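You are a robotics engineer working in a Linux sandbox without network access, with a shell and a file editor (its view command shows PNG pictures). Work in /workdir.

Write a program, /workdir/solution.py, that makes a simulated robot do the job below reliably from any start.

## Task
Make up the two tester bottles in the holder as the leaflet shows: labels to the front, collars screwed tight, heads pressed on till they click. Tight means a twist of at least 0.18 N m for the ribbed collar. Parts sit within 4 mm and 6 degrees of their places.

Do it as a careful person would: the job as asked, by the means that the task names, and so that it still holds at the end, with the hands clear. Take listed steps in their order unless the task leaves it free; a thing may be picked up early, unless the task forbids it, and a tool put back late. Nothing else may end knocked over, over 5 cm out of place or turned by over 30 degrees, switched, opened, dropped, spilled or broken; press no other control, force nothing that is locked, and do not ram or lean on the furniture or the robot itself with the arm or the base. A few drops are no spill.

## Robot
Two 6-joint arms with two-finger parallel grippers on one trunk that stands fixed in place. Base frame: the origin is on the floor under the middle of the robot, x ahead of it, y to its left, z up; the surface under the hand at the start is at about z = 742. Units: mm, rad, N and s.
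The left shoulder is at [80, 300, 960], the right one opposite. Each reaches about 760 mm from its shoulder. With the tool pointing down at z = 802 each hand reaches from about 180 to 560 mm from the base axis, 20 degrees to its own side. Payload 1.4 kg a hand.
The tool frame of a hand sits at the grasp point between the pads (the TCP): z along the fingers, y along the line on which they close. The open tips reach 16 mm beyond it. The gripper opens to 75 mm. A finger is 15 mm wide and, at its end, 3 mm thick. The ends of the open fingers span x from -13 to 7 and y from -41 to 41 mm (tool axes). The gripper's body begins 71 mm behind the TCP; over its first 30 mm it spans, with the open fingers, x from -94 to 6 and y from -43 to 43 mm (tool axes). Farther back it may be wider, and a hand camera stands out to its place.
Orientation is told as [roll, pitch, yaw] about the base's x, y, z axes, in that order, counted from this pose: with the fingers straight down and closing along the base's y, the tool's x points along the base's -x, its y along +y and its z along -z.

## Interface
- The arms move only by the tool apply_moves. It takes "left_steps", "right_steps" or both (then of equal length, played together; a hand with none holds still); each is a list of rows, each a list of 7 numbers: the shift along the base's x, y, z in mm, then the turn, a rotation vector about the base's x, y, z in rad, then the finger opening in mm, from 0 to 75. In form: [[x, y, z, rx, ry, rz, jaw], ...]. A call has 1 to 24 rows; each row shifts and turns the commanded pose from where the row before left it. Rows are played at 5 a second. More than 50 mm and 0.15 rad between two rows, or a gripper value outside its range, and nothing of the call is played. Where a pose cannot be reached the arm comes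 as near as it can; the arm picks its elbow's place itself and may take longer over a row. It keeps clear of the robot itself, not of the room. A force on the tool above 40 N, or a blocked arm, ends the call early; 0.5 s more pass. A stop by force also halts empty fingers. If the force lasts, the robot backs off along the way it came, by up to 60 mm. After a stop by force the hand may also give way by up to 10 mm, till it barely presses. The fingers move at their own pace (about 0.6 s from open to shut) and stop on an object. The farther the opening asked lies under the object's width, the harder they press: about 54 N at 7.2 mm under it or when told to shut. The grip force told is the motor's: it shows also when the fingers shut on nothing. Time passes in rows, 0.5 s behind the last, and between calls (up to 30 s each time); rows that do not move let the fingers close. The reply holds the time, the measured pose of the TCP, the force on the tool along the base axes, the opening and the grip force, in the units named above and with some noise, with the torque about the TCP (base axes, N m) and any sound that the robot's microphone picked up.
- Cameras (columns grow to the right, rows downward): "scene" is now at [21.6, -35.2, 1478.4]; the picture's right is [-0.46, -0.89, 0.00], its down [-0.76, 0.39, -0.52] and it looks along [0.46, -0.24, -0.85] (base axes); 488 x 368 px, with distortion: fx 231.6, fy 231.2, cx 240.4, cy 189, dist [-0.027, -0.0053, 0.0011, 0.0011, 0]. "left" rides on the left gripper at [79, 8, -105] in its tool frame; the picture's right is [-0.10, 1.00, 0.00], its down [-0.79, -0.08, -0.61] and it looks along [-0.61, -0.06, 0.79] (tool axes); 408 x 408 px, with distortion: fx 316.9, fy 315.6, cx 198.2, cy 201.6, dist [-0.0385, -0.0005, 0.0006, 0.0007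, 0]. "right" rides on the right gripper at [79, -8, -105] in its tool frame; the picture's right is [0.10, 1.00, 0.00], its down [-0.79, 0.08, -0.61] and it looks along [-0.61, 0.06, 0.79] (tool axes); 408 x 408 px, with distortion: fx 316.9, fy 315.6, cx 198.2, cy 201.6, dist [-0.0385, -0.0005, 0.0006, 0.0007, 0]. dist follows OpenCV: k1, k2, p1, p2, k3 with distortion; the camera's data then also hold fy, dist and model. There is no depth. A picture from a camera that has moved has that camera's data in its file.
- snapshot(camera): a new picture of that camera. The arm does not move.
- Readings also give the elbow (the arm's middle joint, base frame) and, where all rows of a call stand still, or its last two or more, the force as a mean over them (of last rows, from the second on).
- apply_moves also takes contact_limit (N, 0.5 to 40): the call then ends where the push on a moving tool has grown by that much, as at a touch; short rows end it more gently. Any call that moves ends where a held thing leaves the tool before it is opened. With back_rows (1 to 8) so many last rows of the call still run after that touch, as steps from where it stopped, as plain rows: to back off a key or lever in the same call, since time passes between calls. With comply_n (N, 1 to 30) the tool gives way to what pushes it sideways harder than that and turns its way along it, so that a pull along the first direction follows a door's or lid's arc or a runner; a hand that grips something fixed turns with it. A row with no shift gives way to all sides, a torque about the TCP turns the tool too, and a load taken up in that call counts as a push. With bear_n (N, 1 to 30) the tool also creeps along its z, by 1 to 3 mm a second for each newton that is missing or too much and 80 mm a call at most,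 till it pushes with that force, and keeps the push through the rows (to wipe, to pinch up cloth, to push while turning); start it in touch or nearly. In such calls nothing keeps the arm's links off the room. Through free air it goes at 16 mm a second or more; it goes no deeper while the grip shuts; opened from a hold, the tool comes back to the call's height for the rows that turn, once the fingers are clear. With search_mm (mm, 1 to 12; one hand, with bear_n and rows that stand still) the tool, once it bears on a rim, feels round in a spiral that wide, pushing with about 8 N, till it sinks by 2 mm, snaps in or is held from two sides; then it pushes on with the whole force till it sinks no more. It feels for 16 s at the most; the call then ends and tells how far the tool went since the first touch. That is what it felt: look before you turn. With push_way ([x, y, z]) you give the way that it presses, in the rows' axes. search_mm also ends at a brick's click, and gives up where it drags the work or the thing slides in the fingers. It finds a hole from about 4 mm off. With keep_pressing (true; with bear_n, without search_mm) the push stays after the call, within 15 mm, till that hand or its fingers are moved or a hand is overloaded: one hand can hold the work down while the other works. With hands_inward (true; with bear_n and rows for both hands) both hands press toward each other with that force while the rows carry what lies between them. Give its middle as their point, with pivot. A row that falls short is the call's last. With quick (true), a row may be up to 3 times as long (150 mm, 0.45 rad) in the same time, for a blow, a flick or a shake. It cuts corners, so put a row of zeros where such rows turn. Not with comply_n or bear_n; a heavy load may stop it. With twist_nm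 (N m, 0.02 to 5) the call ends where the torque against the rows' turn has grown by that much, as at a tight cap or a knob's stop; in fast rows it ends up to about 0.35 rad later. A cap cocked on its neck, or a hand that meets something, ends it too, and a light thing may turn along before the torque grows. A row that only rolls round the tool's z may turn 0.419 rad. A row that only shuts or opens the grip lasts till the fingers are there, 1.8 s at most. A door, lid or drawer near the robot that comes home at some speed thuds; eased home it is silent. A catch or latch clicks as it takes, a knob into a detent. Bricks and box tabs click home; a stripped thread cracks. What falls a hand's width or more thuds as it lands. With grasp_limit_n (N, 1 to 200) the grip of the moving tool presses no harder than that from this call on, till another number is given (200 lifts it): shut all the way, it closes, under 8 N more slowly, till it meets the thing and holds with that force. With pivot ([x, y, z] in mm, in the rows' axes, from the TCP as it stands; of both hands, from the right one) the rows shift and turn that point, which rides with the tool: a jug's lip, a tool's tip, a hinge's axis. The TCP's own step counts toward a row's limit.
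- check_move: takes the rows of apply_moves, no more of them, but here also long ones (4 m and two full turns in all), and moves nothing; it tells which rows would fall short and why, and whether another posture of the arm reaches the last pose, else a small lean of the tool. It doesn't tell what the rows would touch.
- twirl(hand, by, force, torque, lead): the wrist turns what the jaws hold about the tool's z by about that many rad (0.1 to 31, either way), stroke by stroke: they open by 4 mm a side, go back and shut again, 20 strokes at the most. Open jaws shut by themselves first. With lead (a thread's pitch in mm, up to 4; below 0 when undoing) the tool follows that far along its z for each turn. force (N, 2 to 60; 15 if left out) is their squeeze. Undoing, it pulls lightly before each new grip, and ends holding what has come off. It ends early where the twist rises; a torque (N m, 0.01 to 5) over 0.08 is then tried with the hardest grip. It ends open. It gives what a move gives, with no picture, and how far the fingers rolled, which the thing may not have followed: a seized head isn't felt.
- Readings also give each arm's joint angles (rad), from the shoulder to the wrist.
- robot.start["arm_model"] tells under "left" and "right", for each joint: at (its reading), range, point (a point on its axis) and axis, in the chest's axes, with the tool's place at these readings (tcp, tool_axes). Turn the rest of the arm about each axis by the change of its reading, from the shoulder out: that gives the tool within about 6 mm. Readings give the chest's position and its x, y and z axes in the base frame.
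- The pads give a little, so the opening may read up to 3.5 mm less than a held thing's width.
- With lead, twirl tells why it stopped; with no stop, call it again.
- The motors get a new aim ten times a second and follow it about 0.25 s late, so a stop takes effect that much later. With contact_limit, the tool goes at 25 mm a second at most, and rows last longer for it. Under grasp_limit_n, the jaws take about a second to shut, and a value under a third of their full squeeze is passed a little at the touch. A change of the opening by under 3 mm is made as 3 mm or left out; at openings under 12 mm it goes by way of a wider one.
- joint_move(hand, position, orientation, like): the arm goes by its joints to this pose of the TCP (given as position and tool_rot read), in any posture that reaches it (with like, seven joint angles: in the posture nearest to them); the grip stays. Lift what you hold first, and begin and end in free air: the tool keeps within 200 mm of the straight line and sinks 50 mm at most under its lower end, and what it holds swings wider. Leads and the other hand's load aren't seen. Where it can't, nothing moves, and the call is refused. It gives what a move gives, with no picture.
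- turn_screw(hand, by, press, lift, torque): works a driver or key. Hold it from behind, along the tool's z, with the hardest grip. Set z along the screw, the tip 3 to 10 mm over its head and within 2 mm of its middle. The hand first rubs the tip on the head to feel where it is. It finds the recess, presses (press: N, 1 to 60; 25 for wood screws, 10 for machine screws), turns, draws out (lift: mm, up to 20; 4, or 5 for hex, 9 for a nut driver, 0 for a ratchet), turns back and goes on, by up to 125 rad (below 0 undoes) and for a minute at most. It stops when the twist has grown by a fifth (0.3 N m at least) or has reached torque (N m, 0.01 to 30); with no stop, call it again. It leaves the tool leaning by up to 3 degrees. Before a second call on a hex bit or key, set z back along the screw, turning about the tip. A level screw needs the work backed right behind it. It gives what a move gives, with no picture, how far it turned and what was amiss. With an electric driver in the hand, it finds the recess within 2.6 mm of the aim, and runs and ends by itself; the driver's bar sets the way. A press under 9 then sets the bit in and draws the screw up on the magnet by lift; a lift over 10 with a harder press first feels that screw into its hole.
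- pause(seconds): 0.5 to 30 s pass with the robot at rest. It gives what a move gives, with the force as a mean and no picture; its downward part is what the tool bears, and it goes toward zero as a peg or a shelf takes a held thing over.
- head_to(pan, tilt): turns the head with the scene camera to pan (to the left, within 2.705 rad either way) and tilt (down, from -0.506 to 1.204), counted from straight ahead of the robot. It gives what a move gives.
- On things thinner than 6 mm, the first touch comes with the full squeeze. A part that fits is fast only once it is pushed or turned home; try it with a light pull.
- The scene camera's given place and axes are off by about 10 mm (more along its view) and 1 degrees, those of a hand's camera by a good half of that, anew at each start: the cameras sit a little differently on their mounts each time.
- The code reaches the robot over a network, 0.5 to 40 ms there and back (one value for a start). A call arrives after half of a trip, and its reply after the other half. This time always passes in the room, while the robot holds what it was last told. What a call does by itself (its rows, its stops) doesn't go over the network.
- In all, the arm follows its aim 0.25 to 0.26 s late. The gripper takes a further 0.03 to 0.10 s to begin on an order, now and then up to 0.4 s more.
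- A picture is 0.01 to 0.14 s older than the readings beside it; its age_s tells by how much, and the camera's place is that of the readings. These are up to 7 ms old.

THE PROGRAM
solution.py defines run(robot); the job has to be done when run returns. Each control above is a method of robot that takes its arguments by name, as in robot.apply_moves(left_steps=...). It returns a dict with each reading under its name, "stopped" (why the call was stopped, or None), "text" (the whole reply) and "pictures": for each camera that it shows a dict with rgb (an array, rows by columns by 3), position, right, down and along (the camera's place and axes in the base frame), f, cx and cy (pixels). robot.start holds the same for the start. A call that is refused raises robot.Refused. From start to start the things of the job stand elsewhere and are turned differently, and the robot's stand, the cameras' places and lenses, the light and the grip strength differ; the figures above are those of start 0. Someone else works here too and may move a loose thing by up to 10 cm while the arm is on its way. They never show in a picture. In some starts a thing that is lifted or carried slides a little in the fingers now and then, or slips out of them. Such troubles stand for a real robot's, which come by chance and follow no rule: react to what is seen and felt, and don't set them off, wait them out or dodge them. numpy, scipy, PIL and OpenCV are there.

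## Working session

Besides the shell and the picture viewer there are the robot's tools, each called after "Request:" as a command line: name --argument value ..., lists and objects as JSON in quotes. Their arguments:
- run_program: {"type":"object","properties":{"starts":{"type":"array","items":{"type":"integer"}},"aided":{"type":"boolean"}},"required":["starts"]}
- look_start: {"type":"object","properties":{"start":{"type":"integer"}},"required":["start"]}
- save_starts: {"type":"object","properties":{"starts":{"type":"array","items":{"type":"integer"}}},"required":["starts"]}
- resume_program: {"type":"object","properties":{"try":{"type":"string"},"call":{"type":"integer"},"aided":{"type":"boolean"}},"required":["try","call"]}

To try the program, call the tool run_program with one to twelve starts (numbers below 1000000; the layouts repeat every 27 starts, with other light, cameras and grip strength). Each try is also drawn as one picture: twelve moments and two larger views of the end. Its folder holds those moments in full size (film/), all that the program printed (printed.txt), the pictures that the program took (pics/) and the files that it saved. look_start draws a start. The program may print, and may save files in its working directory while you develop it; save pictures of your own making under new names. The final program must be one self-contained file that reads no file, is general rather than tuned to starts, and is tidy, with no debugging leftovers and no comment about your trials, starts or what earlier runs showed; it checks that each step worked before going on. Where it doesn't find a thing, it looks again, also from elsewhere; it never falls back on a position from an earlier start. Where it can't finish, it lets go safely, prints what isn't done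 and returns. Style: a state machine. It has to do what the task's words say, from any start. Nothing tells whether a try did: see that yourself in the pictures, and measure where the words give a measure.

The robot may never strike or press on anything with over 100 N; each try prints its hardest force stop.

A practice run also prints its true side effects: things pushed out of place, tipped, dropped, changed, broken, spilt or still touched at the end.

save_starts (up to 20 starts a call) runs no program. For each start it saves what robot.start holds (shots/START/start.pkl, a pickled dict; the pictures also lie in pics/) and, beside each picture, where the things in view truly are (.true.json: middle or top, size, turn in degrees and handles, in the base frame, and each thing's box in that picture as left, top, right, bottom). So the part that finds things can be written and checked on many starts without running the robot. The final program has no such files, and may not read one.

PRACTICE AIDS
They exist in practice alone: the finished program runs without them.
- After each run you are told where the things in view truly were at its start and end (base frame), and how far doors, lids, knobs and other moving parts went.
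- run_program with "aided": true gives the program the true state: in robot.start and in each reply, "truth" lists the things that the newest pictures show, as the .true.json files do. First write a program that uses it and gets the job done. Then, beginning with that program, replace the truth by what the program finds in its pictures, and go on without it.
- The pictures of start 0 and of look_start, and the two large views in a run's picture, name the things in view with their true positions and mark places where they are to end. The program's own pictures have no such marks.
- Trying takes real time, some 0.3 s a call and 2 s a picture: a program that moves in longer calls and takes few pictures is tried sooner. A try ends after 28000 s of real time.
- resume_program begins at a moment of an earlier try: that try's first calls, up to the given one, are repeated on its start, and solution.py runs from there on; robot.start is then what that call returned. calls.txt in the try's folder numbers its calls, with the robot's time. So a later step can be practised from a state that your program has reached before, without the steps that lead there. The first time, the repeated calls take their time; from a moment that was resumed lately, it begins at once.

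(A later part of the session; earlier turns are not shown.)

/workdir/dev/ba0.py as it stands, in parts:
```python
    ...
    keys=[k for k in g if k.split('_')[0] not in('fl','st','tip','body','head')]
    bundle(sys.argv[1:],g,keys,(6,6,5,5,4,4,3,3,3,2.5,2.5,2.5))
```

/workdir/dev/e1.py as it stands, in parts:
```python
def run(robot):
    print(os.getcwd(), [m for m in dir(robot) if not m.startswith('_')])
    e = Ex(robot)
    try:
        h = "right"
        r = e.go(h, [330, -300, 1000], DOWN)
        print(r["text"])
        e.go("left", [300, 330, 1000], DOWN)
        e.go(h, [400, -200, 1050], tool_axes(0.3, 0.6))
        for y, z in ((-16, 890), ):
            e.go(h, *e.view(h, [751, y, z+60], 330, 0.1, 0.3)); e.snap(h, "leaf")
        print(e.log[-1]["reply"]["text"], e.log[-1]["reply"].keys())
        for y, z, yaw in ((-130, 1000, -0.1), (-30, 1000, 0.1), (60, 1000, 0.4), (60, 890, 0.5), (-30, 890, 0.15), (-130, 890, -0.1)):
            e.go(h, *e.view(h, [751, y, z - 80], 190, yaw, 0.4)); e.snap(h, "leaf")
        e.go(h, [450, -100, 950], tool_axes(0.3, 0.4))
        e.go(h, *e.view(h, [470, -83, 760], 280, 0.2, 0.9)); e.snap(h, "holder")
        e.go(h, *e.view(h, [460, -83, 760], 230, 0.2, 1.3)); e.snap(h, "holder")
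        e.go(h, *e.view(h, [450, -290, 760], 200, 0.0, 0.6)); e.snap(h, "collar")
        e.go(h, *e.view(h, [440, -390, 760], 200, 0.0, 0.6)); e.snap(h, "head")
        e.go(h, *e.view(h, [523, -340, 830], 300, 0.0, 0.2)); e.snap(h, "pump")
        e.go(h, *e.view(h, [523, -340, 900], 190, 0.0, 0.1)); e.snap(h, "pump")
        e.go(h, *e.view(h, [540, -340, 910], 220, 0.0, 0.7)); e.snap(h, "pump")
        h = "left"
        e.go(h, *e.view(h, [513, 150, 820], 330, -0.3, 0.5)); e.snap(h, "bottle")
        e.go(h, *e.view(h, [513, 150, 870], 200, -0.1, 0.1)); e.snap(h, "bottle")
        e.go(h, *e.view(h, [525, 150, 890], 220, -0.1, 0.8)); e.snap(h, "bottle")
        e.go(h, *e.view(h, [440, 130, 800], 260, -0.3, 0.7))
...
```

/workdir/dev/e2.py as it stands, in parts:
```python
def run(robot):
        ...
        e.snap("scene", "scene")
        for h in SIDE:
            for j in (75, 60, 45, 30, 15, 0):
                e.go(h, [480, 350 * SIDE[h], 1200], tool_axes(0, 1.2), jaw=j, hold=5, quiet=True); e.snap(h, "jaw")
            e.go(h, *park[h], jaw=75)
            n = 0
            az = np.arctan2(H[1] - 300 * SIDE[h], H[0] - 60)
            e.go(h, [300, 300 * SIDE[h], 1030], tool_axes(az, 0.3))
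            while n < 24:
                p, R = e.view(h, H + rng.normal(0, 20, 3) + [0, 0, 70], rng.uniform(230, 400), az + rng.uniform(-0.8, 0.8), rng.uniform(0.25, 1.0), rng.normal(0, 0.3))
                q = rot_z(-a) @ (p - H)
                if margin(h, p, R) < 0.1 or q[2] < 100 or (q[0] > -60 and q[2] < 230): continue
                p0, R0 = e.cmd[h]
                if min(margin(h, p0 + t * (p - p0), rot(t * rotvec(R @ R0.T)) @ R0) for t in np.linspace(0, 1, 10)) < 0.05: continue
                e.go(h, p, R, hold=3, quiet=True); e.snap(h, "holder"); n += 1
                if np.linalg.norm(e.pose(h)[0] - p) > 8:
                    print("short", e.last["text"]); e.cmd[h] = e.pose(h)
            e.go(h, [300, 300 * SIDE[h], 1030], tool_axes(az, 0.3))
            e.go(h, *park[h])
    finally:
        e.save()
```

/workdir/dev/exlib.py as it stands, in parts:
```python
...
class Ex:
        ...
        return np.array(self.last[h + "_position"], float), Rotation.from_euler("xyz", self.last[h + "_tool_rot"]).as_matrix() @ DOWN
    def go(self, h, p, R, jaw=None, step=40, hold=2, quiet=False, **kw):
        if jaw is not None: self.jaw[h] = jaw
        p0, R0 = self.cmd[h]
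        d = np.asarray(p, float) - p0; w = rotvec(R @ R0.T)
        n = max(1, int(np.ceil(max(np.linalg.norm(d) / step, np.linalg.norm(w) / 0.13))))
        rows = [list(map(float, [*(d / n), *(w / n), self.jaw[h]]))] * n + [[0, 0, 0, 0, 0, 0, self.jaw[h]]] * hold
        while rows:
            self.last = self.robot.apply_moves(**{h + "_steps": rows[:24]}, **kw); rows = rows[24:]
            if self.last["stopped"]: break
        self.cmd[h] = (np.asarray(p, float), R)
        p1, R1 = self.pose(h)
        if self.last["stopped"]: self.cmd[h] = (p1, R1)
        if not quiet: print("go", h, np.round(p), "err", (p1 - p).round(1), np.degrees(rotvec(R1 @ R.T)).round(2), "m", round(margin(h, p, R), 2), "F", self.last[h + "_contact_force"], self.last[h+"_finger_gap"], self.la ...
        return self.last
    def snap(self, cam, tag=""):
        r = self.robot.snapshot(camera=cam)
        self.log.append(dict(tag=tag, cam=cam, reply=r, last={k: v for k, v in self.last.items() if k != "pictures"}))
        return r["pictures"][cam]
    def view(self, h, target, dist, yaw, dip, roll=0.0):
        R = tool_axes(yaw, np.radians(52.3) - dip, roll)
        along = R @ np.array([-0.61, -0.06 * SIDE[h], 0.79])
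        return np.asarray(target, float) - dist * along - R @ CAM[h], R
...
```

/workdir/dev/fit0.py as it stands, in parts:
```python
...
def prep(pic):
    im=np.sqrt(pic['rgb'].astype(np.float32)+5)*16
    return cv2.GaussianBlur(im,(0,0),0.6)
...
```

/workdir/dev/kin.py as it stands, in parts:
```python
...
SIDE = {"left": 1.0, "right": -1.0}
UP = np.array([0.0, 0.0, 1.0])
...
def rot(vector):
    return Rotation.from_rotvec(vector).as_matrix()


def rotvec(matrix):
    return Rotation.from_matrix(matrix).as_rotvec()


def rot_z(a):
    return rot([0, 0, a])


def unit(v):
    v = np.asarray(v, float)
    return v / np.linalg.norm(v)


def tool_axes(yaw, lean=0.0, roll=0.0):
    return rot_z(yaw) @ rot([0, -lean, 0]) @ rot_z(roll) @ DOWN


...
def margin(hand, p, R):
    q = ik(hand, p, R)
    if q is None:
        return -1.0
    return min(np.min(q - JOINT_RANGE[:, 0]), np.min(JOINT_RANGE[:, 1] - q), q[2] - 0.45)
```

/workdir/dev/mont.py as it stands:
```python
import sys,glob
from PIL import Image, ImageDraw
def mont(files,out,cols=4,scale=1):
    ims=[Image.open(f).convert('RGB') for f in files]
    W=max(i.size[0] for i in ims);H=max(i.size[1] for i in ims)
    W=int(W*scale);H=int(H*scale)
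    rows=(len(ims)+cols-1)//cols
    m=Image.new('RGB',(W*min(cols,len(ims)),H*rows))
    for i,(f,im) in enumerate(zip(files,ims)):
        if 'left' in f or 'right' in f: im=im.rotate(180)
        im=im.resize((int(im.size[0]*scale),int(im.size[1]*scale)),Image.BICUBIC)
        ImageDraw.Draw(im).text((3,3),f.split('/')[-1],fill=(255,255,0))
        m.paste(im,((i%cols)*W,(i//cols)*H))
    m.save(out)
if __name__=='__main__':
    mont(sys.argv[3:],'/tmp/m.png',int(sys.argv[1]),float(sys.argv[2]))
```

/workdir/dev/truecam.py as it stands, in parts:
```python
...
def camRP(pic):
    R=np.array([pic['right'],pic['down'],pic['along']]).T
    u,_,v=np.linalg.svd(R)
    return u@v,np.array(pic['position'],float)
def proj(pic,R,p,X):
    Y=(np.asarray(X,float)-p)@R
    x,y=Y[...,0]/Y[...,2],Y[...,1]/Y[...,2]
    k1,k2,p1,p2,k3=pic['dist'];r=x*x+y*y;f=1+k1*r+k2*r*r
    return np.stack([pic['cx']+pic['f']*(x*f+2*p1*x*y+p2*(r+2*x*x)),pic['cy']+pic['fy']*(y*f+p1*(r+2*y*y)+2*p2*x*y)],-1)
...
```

View /tmp/m.png

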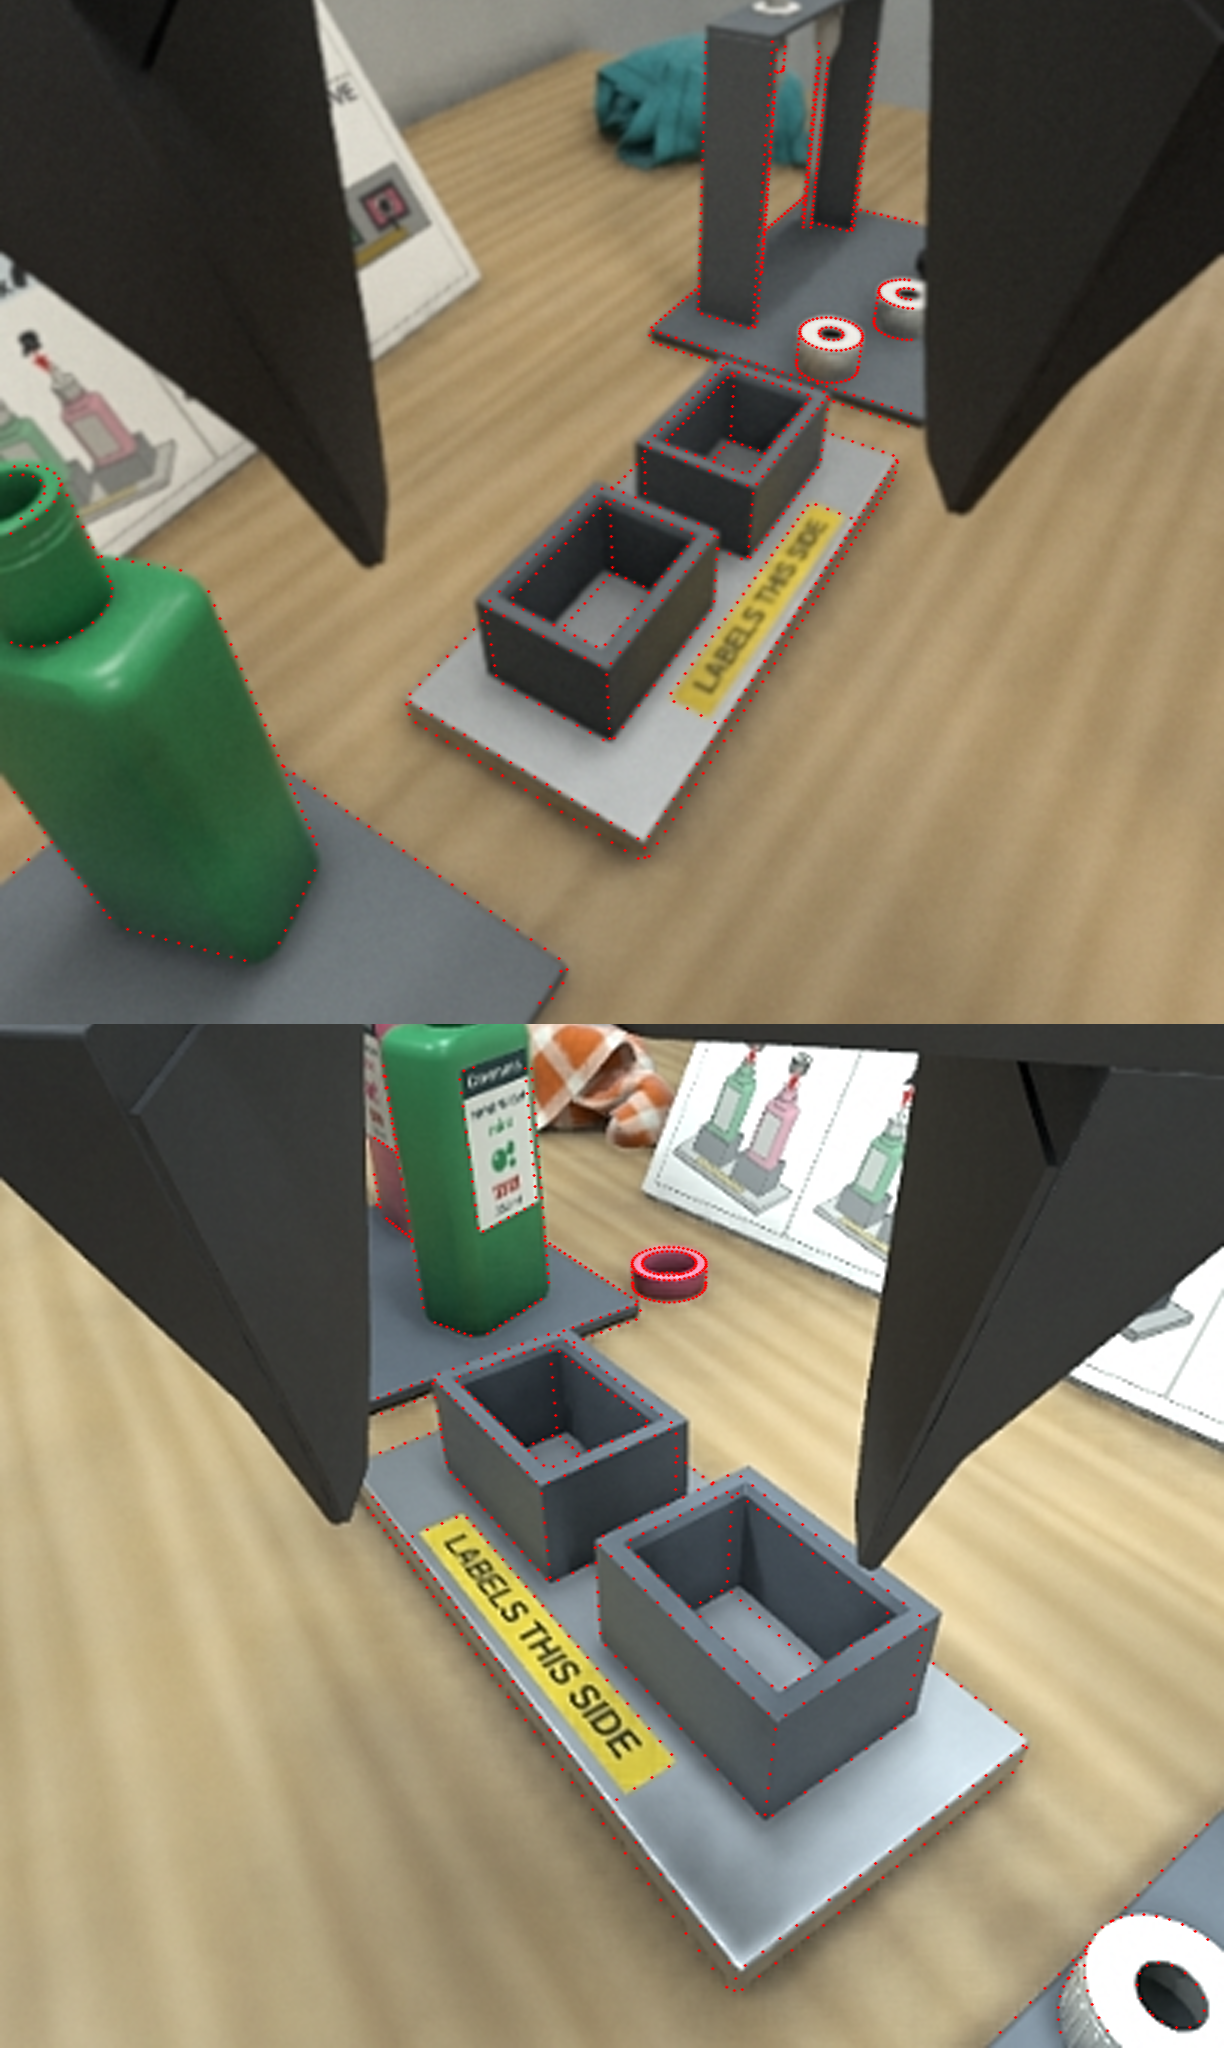

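```bash
cd /workdir/dev && export OMP_NUM_THREADS=1; python3 - <<'E'
import json
g=json.load(open('g.json'));g.update(pd=54,px=6,wall=6,pw=72,pitch=50,rack_top=4,bw=56,bd=38,br=8,bh=130,rack_d=36,top_d=36,rack_t=6)
json.dump(g,open('g.json','w'))
E
sed -i "s/im=np.sqrt(pic\['rgb'\].astype(np.float32)+5)\*16/im=pic['rgb'].astype(np.float32)/" fit0.py; sed -i 's/(6,6,5,5,4,4,3,3,3,2.5,2.5,2.5)/(4,3,3,2.5,2.5)/' ba0.py; python3 ba0.py ../runs/005_start{9,3,18,6} | tail -2
cat > kerr.py <<'E'
from fit0 import *
from scipy.optimize import least_squares
import sys
np.set_printoptions(suppress=True,linewidth=200,precision=2)
def chain(am,q):
    R=np.eye(3);t=np.array([0,0,960.]);A=[];P=[]
    for i in (0,1,3,4,5,6):
        a=np.array(am['axis'][i]);p=np.array(am['point'][i]);A.append(R@a);P.append(R@p+t)
        Ri=rot(a*(q[i]-am['at'][i]));t=R@(p-Ri@p)+t;R=R@Ri
    return np.array(A),np.array(P),R@np.array(am['tool_axes']).T,R@am['tcp']+t
if __name__=='__main__':
  for run in sys.argv[1:]:
    d=pickle.load(open(run+'/log.pkl','rb'));obs,out=pickle.load(open(run+'/cams.pkl','rb'))
    for h in SIDE:
        Y=[];X=[];qp=None
        for i,R,p,q in out:
            l=d['log'][i]
            if l['cam']!=h: continue
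            R0,p0=camRP(l['reply']['pictures'][h]);qq=l['last'][h+'_joint angles']
            A,P,Rt,tcp=chain(d['start']['arm_model'][h],qq)
            qq=np.delete(qq,2);sg=np.zeros(6) if qp is None else np.tanh((qq-qp)/.02);qp=qq
            if q<.65: continue
            dR=R@R0.T
            Y.append(np.r_[np.degrees(rotvec(dR)),p+dR@(tcp-p0)-tcp])
            k=np.pi/180
            Jq=np.c_[A,np.cross(A,tcp-P)*k].T
            Jm=np.c_[np.c_[Rt.T,np.zeros((3,3))].T,np.c_[np.zeros((3,3)),Rt.T].T]
            Jb=np.c_[np.c_[np.eye(3),np.cross(np.eye(3),tcp-[450,0,900])*k].T,np.c_[np.zeros((3,3)),np.eye(3)].T]
            com=[(P[1],.3),((P[1]+P[2])/2,1.4),((P[2]+P[3])/2,1.),(P[3],.45),(P[4],.4),(P[5]+Rt[:,2]*50,.7)]
            tau=np.array([sum(A[j]@np.cross(c-P[j],[0,0,-9.81e-3*m]) for c,m in com[j:]) for j in range(6)])
            X.append(dict(q=Jq,m=Jm,b=Jb,g=Jq*tau,s=Jq*np.tanh(tau/.1),d=Jq*sg,sc=Jq*(qq-[0,.4,1.6,.7,1.57,0])))
        Y=np.array(Y);W=np.array([5,5,5,1,1,1.])
        print(run[-7:],h,len(Y),'mean',Y.mean(0),'sd',Y.std(0))
        for ks in(('q','m'),('q','m','b'),('q','m','g'),('q','m','s'),('q','m','d'),('q','m','sc'),('q','m','g','s','d')):
            A=np.vstack([np.hstack([x[k] for k in ks])*W[:,None] for x in X]);y=(Y*W).ravel()
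            w=np.ones(len(y))
            for _ in range(5):
                x=np.linalg.solve(A.T@(A*w[:,None])+np.eye(A.shape[1])*.05,A.T@(y*w));w=1/(1+((y-A@x)/1.5)**2)
            r=((y-A@x).reshape(-1,6)/W)
            print('   ',''.join(ks).ljust(6),np.median(abs(r),0)*1.48,x if len(ks)==2 else x[12:])
E
python3 kerr.py ../runs/005_start{9,3,18}
```

```text
2.5 [np.float64(0.84), np.float64(0.86), np.float64(0.86), np.float64(0.82)]
{'plate': 12.0, 'pw': 72.2, 'pd': 54.0, 'wall': 5.6, 'pitch': 50.3, 'px': 5.6, 'yx': -39.0, 'yw': 120.7, 'yd': 21.8, 'rack_x': 48.1, 'rack_y': 72.1, 'rack_d': 35.2, 'rack_t': 5.6, 'rack_top': 3.1, 'top_w': 149.8, 'top_d': 35.8, 'bw': 53.9, 'bd': 36.9, 'bh': 129.9, 'br': 5.7, 'neck_r': 11.6, 'neck_i': 9.5, 'lab_w': 38.2, 'lab0': 51.0, 'lab1': 117.2, 'ring_r': 18.4, 'ring_i': 13.4, 'col_r': 16.1, 'col_i': 6.4, 'tube_r': 2.4}
_start9 left 23 mean [ 0.72  2.36  2.63 12.06  5.54 -8.92] sd [0.64 0.57 0.15 3.   7.97 1.17]
    qm     [0.1  0.16 0.09 0.91 0.72 0.91] [ -0.84   0.73  -1.2    3.09  -0.    -1.25  -0.15  -0.11  -3.16 -11.77   5.73  13.61]
    qmb    [0.04 0.14 0.09 0.4  0.53 0.41] [ 0.1  -0.3  -1.21  5.17 -3.63 -3.17]
    qmg    [0.12 0.18 0.09 0.87 0.73 1.02] [ 0.   -0.02  0.09  0.33 -0.02  0.  ]
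    qms    [0.1  0.16 0.09 0.92 0.72 0.91] [ 0.    0.36 -0.61  1.74  0.02  0.  ]
    qmd    [0.18 0.17 0.09 0.61 0.79 0.61] [-0.06  0.01  0.1   0.07 -0.08 -0.08]
    qmsc   [0.15 0.16 0.13 0.8  0.65 0.73] [-0.42 -0.01  0.55  0.3   0.05 -0.25]
    qmgsd  [0.16 0.18 0.07 0.89 0.82 0.67] [ 0.    0.05  0.12  0.47 -0.97  0.    0.    0.21 -0.97  1.59  0.15  0.   -0.07  0.01  0.12  0.1  -0.09 -0.08]
_start9 right 24 mean [ 0.03 -2.65  2.42 -1.82  2.66  0.62] sd [0.34 0.46 0.16 2.7  1.15 2.35]
    qm     [0.13 0.21 0.22 1.49 1.18 2.49] [ 1.07 -0.24  0.76 -2.29  0.77 -1.62  0.42 -0.57 -0.21  3.07 -1.83 -2.85]
    qmb    [0.1  0.08 0.13 0.59 0.37 0.49] [-0.63 -0.78 -0.54 -6.81 -5.05  1.7 ]
    qmg    [0.22 0.11 0.17 1.41 1.46 0.93] [ 0.    0.12 -0.07  0.82  1.71 -0.  ]
    qms    [0.18 0.14 0.16 1.51 1.35 2.63] [ 0.   -0.17  0.4  -0.89  0.26 -0.  ]
    qmd    [0.2  0.13 0.18 1.65 1.48 1.71] [-0.07  0.03 -0.09 -0.05 -0.13  0.04]
    qmsc   [0.22 0.13 0.16 1.91 1.17 0.94] [ 0.2   0.33 -0.62 -0.87 -0.67  0.14]
    qmgsd  [0.22 0.09 0.17 1.36 1.55 0.96] [ 0.    0.12 -0.11  1.03  1.76 -0.    0.   -0.8   0.68 -1.04 -0.04 -0.   -0.05 -0.03 -0.05  0.05 -0.04  0.04]
_start3 left 24 mean [ 3.13  0.41 -1.2   0.21  5.91 -0.41] sd [0.43 0.27 0.22 1.74 0.93 1.6 ]
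    qm     [0.09 0.14 0.15 0.75 1.09 1.4 ] [-0.35  0.5  -0.42  1.89  0.47 -0.52 -0.76  0.17  1.59 -1.99 -1.41 -1.67]
    qmb    [0.06 0.11 0.13 0.49 0.63 0.42] [ 0.56 -0.31 -0.83  3.73 -2.66 -2.88]
    qmg    [0.11 0.11 0.09 0.88 1.04 1.23] [ 0.   -0.03 -0.29  0.15  1.07  0.  ]
    qms    [0.06 0.12 0.09 0.74 1.01 1.39] [ 0.    0.25 -0.25  1.35  0.22  0.  ]
    qmd    [0.12 0.13 0.12 0.82 0.91 1.09] [-0.05  0.04  0.11  0.04 -0.1  -0.05]
    qmsc   [0.09 0.12 0.11 0.56 0.46 0.87] [-0.09  0.59  0.77  0.44 -0.66  0.04]
    qmgsd  [0.15 0.09 0.09 0.75 0.76 1.11] [ 0.   -0.01 -0.16  0.16  0.58  0.    0.    0.35  0.13  1.23  0.08  0.   -0.04  0.04  0.09  0.05 -0.06 -0.02]
_start3 right 24 mean [ 0.04 -1.41  1.47 -9.16 -3.25  2.45] sd [0.27 0.23 0.13 1.34 4.25 1.38]
    qm     [0.08 0.13 0.09 0.38 0.53 0.34] [ 0.21 -0.66  0.73 -0.87  0.2  -0.47  0.06 -0.56 -0.93  9.97  0.61 -5.07]
    qmb    [0.04 0.11 0.1  0.32 0.6  0.29] [-0.19 -0.03 -0.14 -1.62 -1.2  -1.39]
    qmg    [0.09 0.07 0.09 0.42 0.61 0.36] [ 0.    0.03 -0.21  0.69  0.78 -0.  ]
    qms    [0.06 0.12 0.09 0.39 0.54 0.36] [ 0.   -0.32  0.32  1.64  0.14  0.  ]
    qmd    [0.09 0.13 0.08 0.32 0.47 0.32] [-0.03  0.01 -0.05 -0.07 -0.03 -0.04]
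    qmsc   [0.07 0.08 0.07 0.36 0.48 0.3 ] [ 0.28  0.13 -0.15 -0.46 -0.26  0.07]
    qmgsd  [0.06 0.06 0.08 0.5  0.4  0.24] [ 0.    0.01 -0.21  0.65 -0.01 -0.    0.   -0.38  0.79  0.6   0.15 -0.   -0.03  0.01 -0.04 -0.02 -0.01 -0.03]
start18 left 24 mean [ 4.08 -0.99 -5.12  0.11  4.42  2.21] sd [0.62 0.37 0.51 3.1  1.46 1.59]
    qm     [0.1  0.1  0.11 0.71 1.11 0.87] [ 1.04  0.71 -0.74  0.58  2.43 -3.66 -0.25  0.44  1.53  1.03  2.78 -3.76]
    qmb    [0.03 0.1  0.14 0.38 0.7  0.46] [ 0.27 -0.3   0.23  2.91 -2.41  1.93]
    qmg    [0.08 0.08 0.11 0.59 0.87 0.8 ] [ 0.   -0.02 -0.08  0.55 -0.26  0.  ]
    qms    [0.09 0.11 0.13 0.71 1.05 0.87] [ 0.    0.35 -0.36  1.1  -0.07  0.  ]
    qmd    [0.06 0.1  0.08 0.8  1.12 0.63] [-0.02 -0.04  0.04 -0.01  0.   -0.08]
    qmsc   [0.06 0.08 0.08 0.55 0.84 1.07] [-0.01  0.36  0.51  0.04  0.15 -0.08]
    qmgsd  [0.07 0.08 0.1  0.59 0.9  0.65] [ 0.   -0.01 -0.06  0.42 -0.26  0.    0.    0.4  -0.3   0.17 -0.03  0.   -0.01 -0.03  0.02  0.01 -0.01 -0.08]
start18 right 24 mean [ 1.04  0.02  0.33 -7.92 -1.05 -2.88] sd [0.17 0.33 0.24 1.13 2.71 1.05]
    qm     [0.07 0.15 0.14 0.86 1.07 1.49] [-0.38 -0.84  1.28 -0.92 -1.22  0.36  0.16 -0.21 -0.84  7.36  1.58  1.11]
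    qmb    [0.05 0.09 0.11 0.36 0.7  0.24] [-0.56 -0.39  0.36 -3.82 -3.09 -1.72]
    qmg    [0.09 0.13 0.11 0.6  0.94 0.37] [ 0.    0.1  -0.15  0.77  1.57 -0.  ]
    qms    [0.11 0.12 0.11 0.67 1.21 1.49] [ 0.   -0.41  0.59  0.17  0.27 -0.  ]
    qmd    [0.06 0.12 0.17 0.66 1.02 1.03] [-0.11  0.04 -0.03 -0.06 -0.1  -0.03]
    qmsc   [0.1  0.13 0.11 0.7  0.96 0.53] [ 0.62  0.74 -0.01 -0.45 -0.77  0.21]
    qmgsd  [0.12 0.11 0.14 0.65 0.87 0.5 ] [ 0.    0.11 -0.21  0.76  0.9  -0.    0.   -0.93  1.03 -0.71  0.19 -0.   -0.1  -0.05 -0.   -0.02 -0.04 -0.01]
```

```bash
cd /workdir/dev && python3 - <<'E'
s=open('e2.py').read()
s=s.replace("while n < 24","while n < 10").replace("    finally:","""        h = "right"
        W = lambda *v: H + rot_z(a) @ v
        e.go(h, [330, -300, 980], tool_axes(0.2, 0.4))
        for t, dist, yaw, dip in ((W(78, -220, 150), 200, 0.1, 0.05), (W(78, -220, 165), 185, 0.1, -0.15), (W(78, -220, 190), 165, 0.2, 0.1), (W(78, -220, 215), 160, 0.3, 0.6), (W(78, -290, 215), 160, -0.4, 0.5), (W(78, -255, 150), 300, 0.0, 0.3), (W(78, -255, 60), 260, 0.0, 0.4),
                (W(-10, -280, 30), 180, 0.0, 0.5), (W(-10, -280, 30), 180, 0.6, 0.5), (W(-20, -330, 30), 180, -0.9, 0.4), (W(-20, -330, 25), 190, -1.2, 0.3), (W(-20, -300, 30), 200, -0.2, 0.6), (W(-10, -230, 30), 180, 0.1, 0.6)):
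            p, R = e.view(h, t, dist, yaw, dip)
            if margin(h, p, R) > 0.05:
                e.go(h, p, R, quiet=True); e.snap(h, "part")
        e.go(h, [330, -300, 980], tool_axes(0.2, 0.4), quiet=True)
        e.go(h, *e.view(h, [440, 110, 1130], 290, 1.1, -0.25), quiet=True)
        for yaw, lean, roll in ((-0.47, 1.0, 0), (-0.47, 1.57, 0), (-1.2, 1.57, 0)):
            e.go("left", [480, 90, 1060], tool_axes(yaw, lean, roll), jaw=30, quiet=True); e.snap(h, "grip")
        for roll in (-0.8, -1.57, 0, 0.8, 1.57):
            e.go("left", [480, 90, 1080], tool_axes(-0.47, 1.57, roll), jaw=75 if roll > 0 else 30, quiet=True); e.snap(h, "grip")
    finally:""")
open('e3.py','w').write(s)
E
sed -i 's/quiet=False/quiet=True/' exlib.py; cat kin.py exlib.py e3.py > ../solution.py
```

```text
(no output)
```

Request:
run_program --starts '[9]' --aided true

```text
start 9: the program ran to its end; ended at 139 s after 122 calls; force stops 0; side effects: none; picture: runs/006_start9/film.png
truly, at the start (base frame, mm): green bottle middle [527.0, 227.0, 832.0], turned 18.0 degrees; green neck ring middle [493.0, 358.0, 758.0], turned -84.0 degrees; pump middle [537.0, -184.0, 857.0], turned -92.0 degrees; pink bottle middle [551.0, 331.0, 832.0], turned -92.0 degrees; pink neck ring middle [616.0, 202.0, 750.0], turned -133.0 degrees; pump middle [534.0, -254.0, 857.0], turned -92.0 degrees; ribbed collar middle [471.0, -129.0, 762.0], turned -159.0 degrees; pump head middle [434.0, -238.0, 763.0], turned -92.0 degrees; ribbed collar middle [449.0, -189.0, 762.0], turned -92.0 degrees; pump head middle [432.0, -288.0, 763.0], turned -92.0 degrees; bottle board middle [509.0, 283.0, 748.0], turned -92.0 degrees; pump board middle [488.0, -217.0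, 828.0], turned -92.0 degrees
truly, at the end (base frame, mm): green bottle middle [527.0, 227.0, 832.0], turned 18.0 degrees; pump middle [537.0, -184.0, 857.0], turned -92.0 degrees; pink bottle middle [551.0, 331.0, 832.0], turned -92.0 degrees; pink neck ring middle [616.0, 202.0, 750.0], turned -133.0 degrees; pump middle [534.0, -254.0, 857.0], turned -92.0 degrees; ribbed collar middle [471.0, -129.0, 762.0], turned -159.0 degrees; pump head middle [434.0, -238.0, 763.0], turned -94.0 degrees; ribbed collar middle [449.0, -189.0, 762.0], turned -92.0 degrees; pump head middle [432.0, -288.0, 763.0], turned -92.0 degrees; bottle holder middle [468.0, 39.0, 770.0], turned -92.0 degrees; tester leaflet middle [780.0, 93.0, 877.0], turned -87.0 degrees; bottle board middle [509.0, 283.0, 748.0], turned -92.0 degrees; pump board middle [488.0, -217.0, 828.0], turned -92.0 degrees
```

```bash
cd /workdir && python3 dev/mont.py 5 1 $(ls $(ls -d runs/*_start9 | tail -1)/pics/*right.png | tail -20)
```

```text
(no output)
```

View /tmp/m.png

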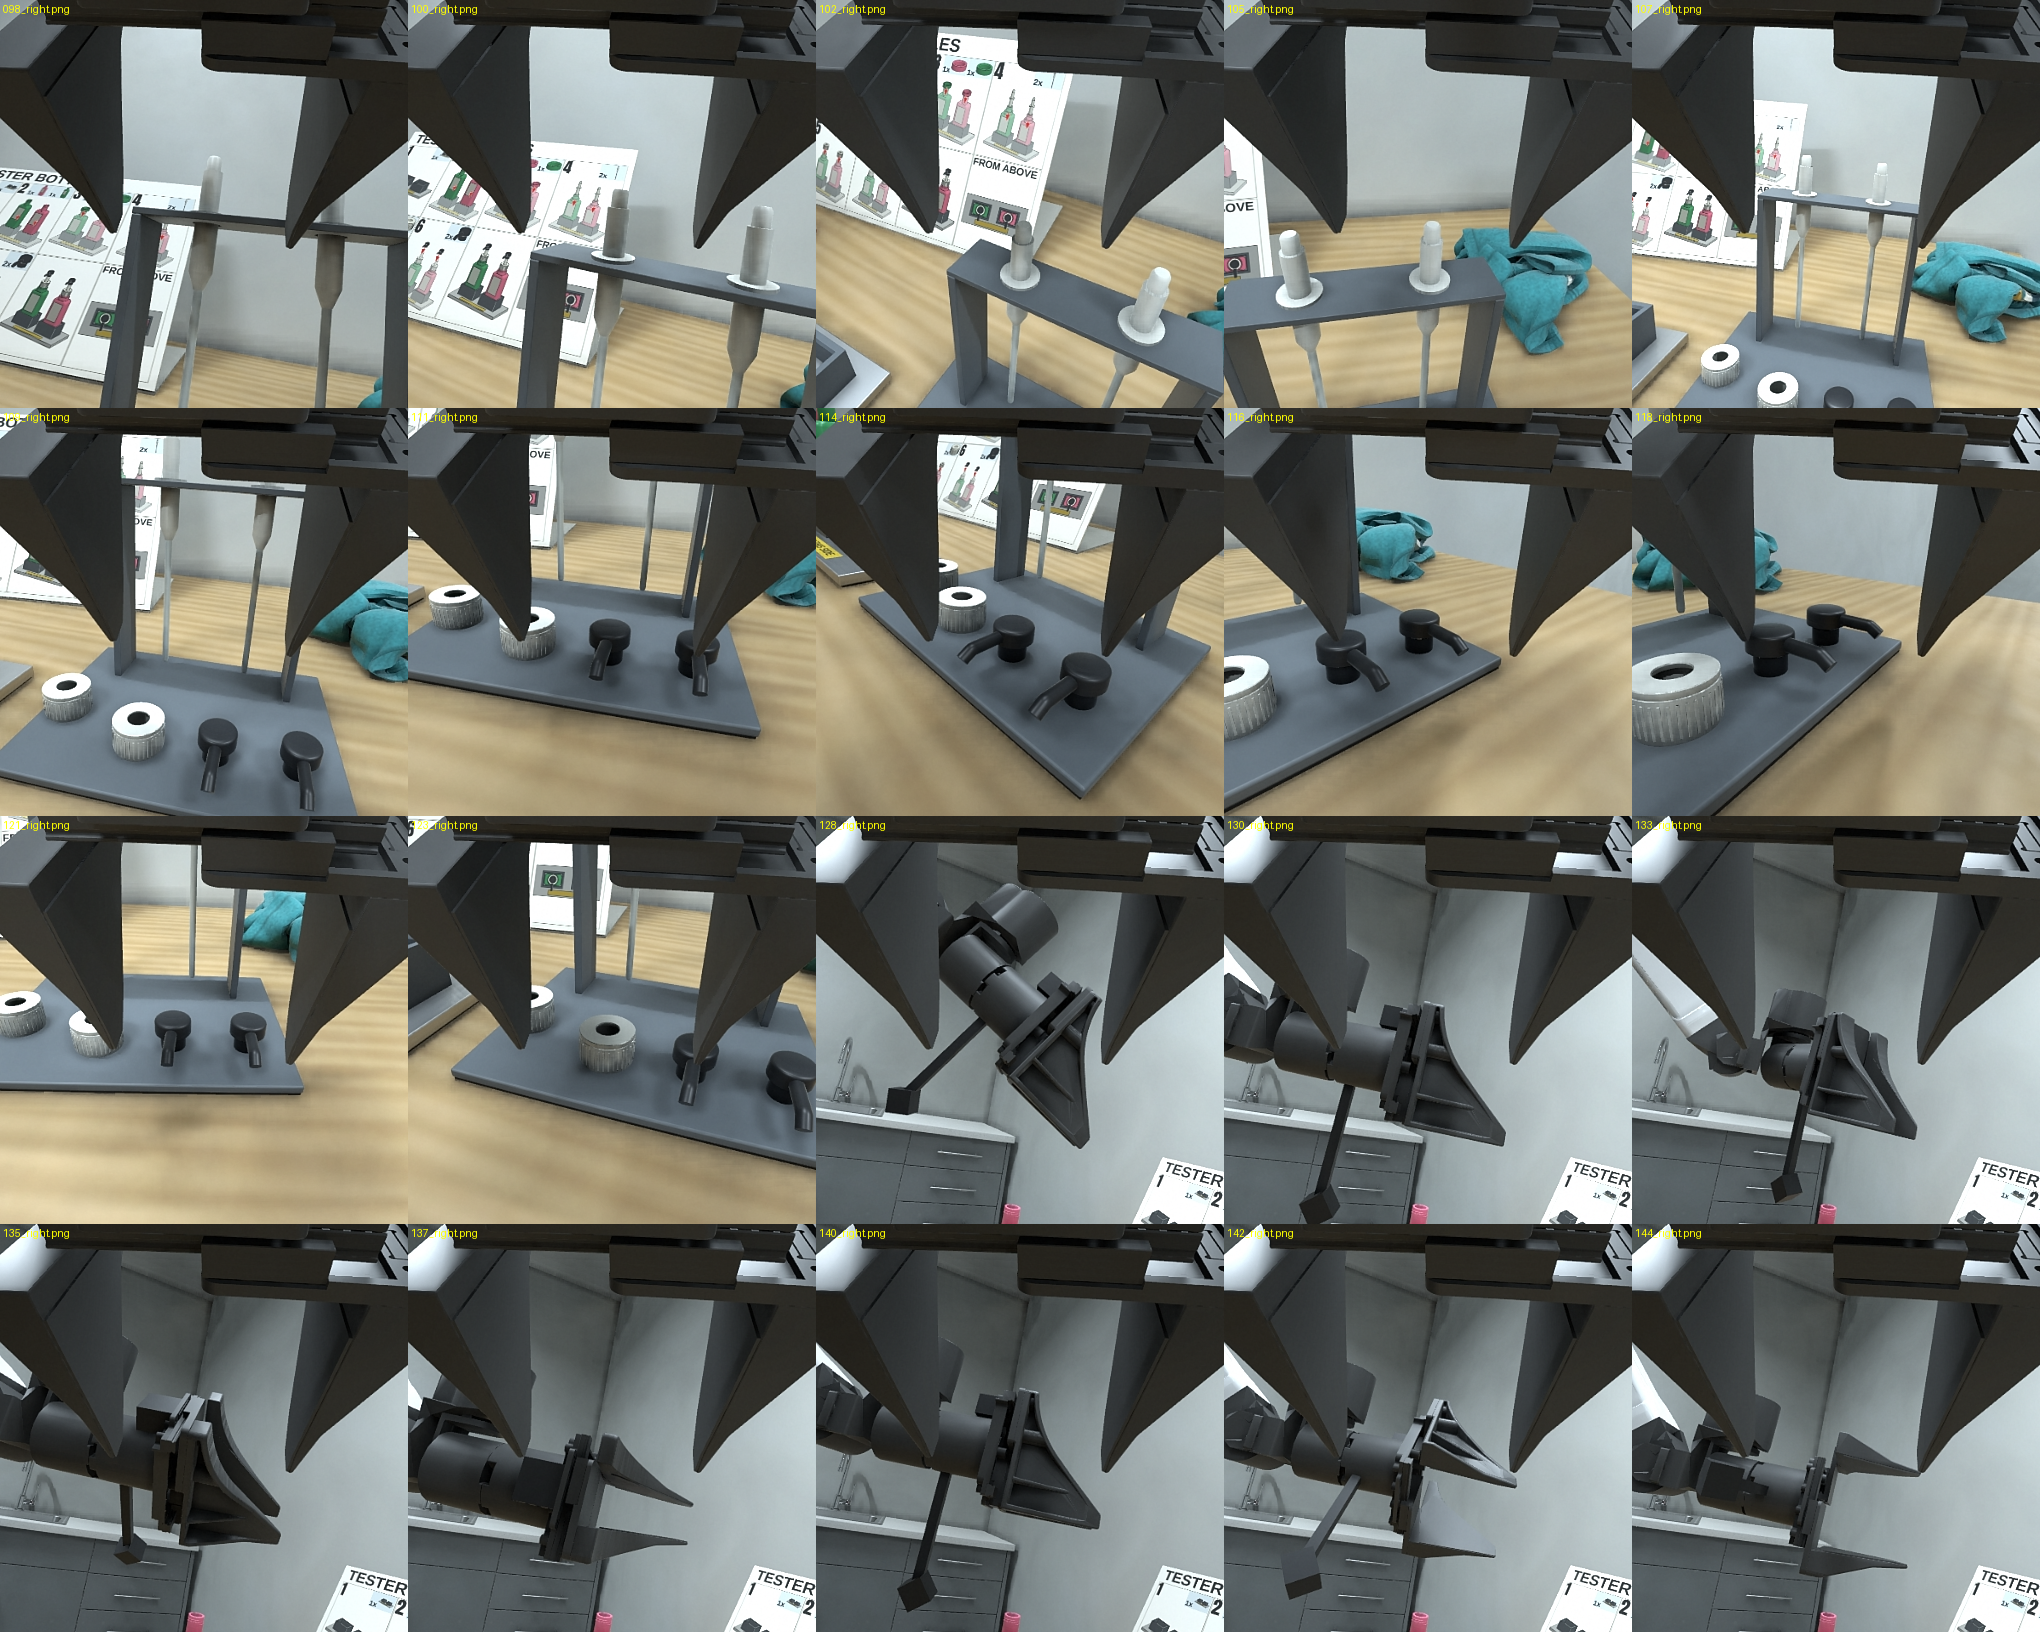

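```bash
cd /workdir/dev && export OMP_NUM_THREADS=1; python3 fit0.py ../runs/006_start9 >/dev/null; cat > ortho.py <<'E'
from fit0 import *
from kerr import chain
np.set_printoptions(suppress=True,linewidth=200,precision=2)
run='../runs/006_start9'
d=pickle.load(open(run+'/log.pkl','rb'));obs,out=pickle.load(open(run+'/cams.pkl','rb'))
def design(h,l):
    A,P,Rt,tcp=chain(d['start']['arm_model'][h],l['last'][h+'_joint angles']);k=np.pi/180
    Jq=np.c_[A,np.cross(A,tcp-P)*k].T
    Jm=np.c_[np.c_[Rt.T,np.zeros((3,3))].T,np.c_[np.zeros((3,3)),Rt.T].T]
    Jb=np.c_[np.c_[np.eye(3),np.cross(np.eye(3),tcp-[450,0,900])*k].T,np.c_[np.zeros((3,3)),np.eye(3)].T]
    return np.hstack([Jq,Jb,Jm]),Rt,tcp
cal={}
W=np.array([5,5,5,1,1,1.])
for h in SIDE:
    X=[];Y=[]
    for i,R,p,q in out:
        l=d['log'][i]
        if l['cam']!=h or q<.6 or l['tag']=='grip': continue
        J,Rt,tcp=design(h,l);R0,p0=camRP(l['reply']['pictures'][h]);dR=R@R0.T
        X.append(J*W[:,None]);Y.append(W*np.r_[np.degrees(rotvec(dR)),p+dR@(tcp-p0)-tcp])
    A=np.vstack(X);y=np.hstack(Y);w=np.ones(len(y))
    for _ in range(9):
        x=np.linalg.solve(A.T@(A*w[:,None])+np.diag([.1]*6+[3]*3+[.005]*3+[3]*3+[.05]*3),A.T@(y*w));w=1/(1+((y-A@x)/1.5)**2)
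    cal[h]=x;print(h,len(X),x)
def campose(h,l):
    J,Rt,tcp=design(h,l);e=J@cal[h];dR=rot(np.radians(e[:3]));R0,p0=camRP(l['reply']['pictures'][h])
    return dR@R0,tcp+e[3:]+dR@(p0-tcp)
def toolpose(h,l):
    J,Rt,tcp=design(h,l);e=J[:,:12]@cal[h][:12];return rot(np.radians(e[:3]))@Rt,tcp+e[3:]
def ortho(pic,R,p,o,a,b,ra,rb,k,step,gain=1):
    A,B=np.meshgrid(np.arange(ra[0],ra[1],1/k),np.arange(rb[1],rb[0],-1/k))
    u=proj(pic,R,p,o+A[...,None]*a+B[...,None]*b).astype(np.float32)
    im=cv2.remap(pic['rgb'][...,::-1].copy(),u[...,0],u[...,1],cv2.INTER_CUBIC);im=(255*(im/255)**gain).astype(np.uint8);o=im.copy()
    for v in range(-400,400,step):
        x=int((v-ra[0])*k);y=int((rb[1]-v)*k)
        cv2.line(o,(x,0),(x,9999),(0,0,255));cv2.line(o,(0,y),(9999,y),(0,0,255))
    im=cv2.addWeighted(im,.7,o,.3,0)
    for v in range(-400,400,step):
        cv2.putText(im,str(v),(int((v-ra[0])*k),10),0,.35,(0,255,255));cv2.putText(im,str(v),(0,int((rb[1]-v)*k)),0,.35,(0,255,255))
    return im
if __name__=='__main__':
    L=[l for l in d['log'] if l['tag']=='grip'];T=[]
    for l,ax,off in((L[1],0,[0,-20,0]),(L[7],1,[0,0,0])):
        Rt,t=toolpose('left',l)
        T.append(ortho(l['reply']['pictures']['right'],*campose('right',l),t+Rt@off,Rt[:,2],Rt[:,ax],(-220,30),(-110,110),4,20,.55))
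    L=[l for l in d['log'] if l['tag']=='part'];U=[]
    pu=sorted([o for o in obs if o[0]=='pump'],key=lambda o:o[2][1]);he=sorted([o for o in obs if o[0]=='pump head'],key=lambda o:o[2][1])
    for l in(L[-12],L[-11]):
        R,p=campose('right',l);o=pu[0][2];U.append(ortho(l['reply']['pictures']['right'],R,p,o,unit(np.cross(o-p,UP)),UP,(-20,20),(95,195),8,5))
    l=L[-3];R,p=campose('right',l);o=he[0];a=ortho(l['reply']['pictures']['right'],R,p,o[2],o[1][:,0],UP,(-35,35),(-10,30),10,5)
    o=he[1];b=ortho(l['reply']['pictures']['right'],R,p,o[2],o[1][:,0],UP,(-35,35),(-10,30),10,5)
    U.append(np.vstack([a,b]));U=np.hstack(U);T=np.hstack(T)
    cv2.imwrite('/tmp/m.png',np.vstack([T,np.pad(U,((0,0),(0,T.shape[1]-U.shape[1]),(0,0)))]))
E
python3 ortho.py
```

```text
left 9 [-0.14 -0.37  0.81  2.29 -0.13  2.73  0.18 -0.06 -0.13 13.51  1.87 -3.35 -0.39 -0.14 -0.14 -9.87  3.92  7.05]
right 21 [ 0.1   0.53  0.32 -2.39  0.02 -2.58 -0.28 -1.04 -0.07 -7.62  0.59  5.33 -0.03 -0.04 -0.05 -0.37 -2.77  0.41]
```

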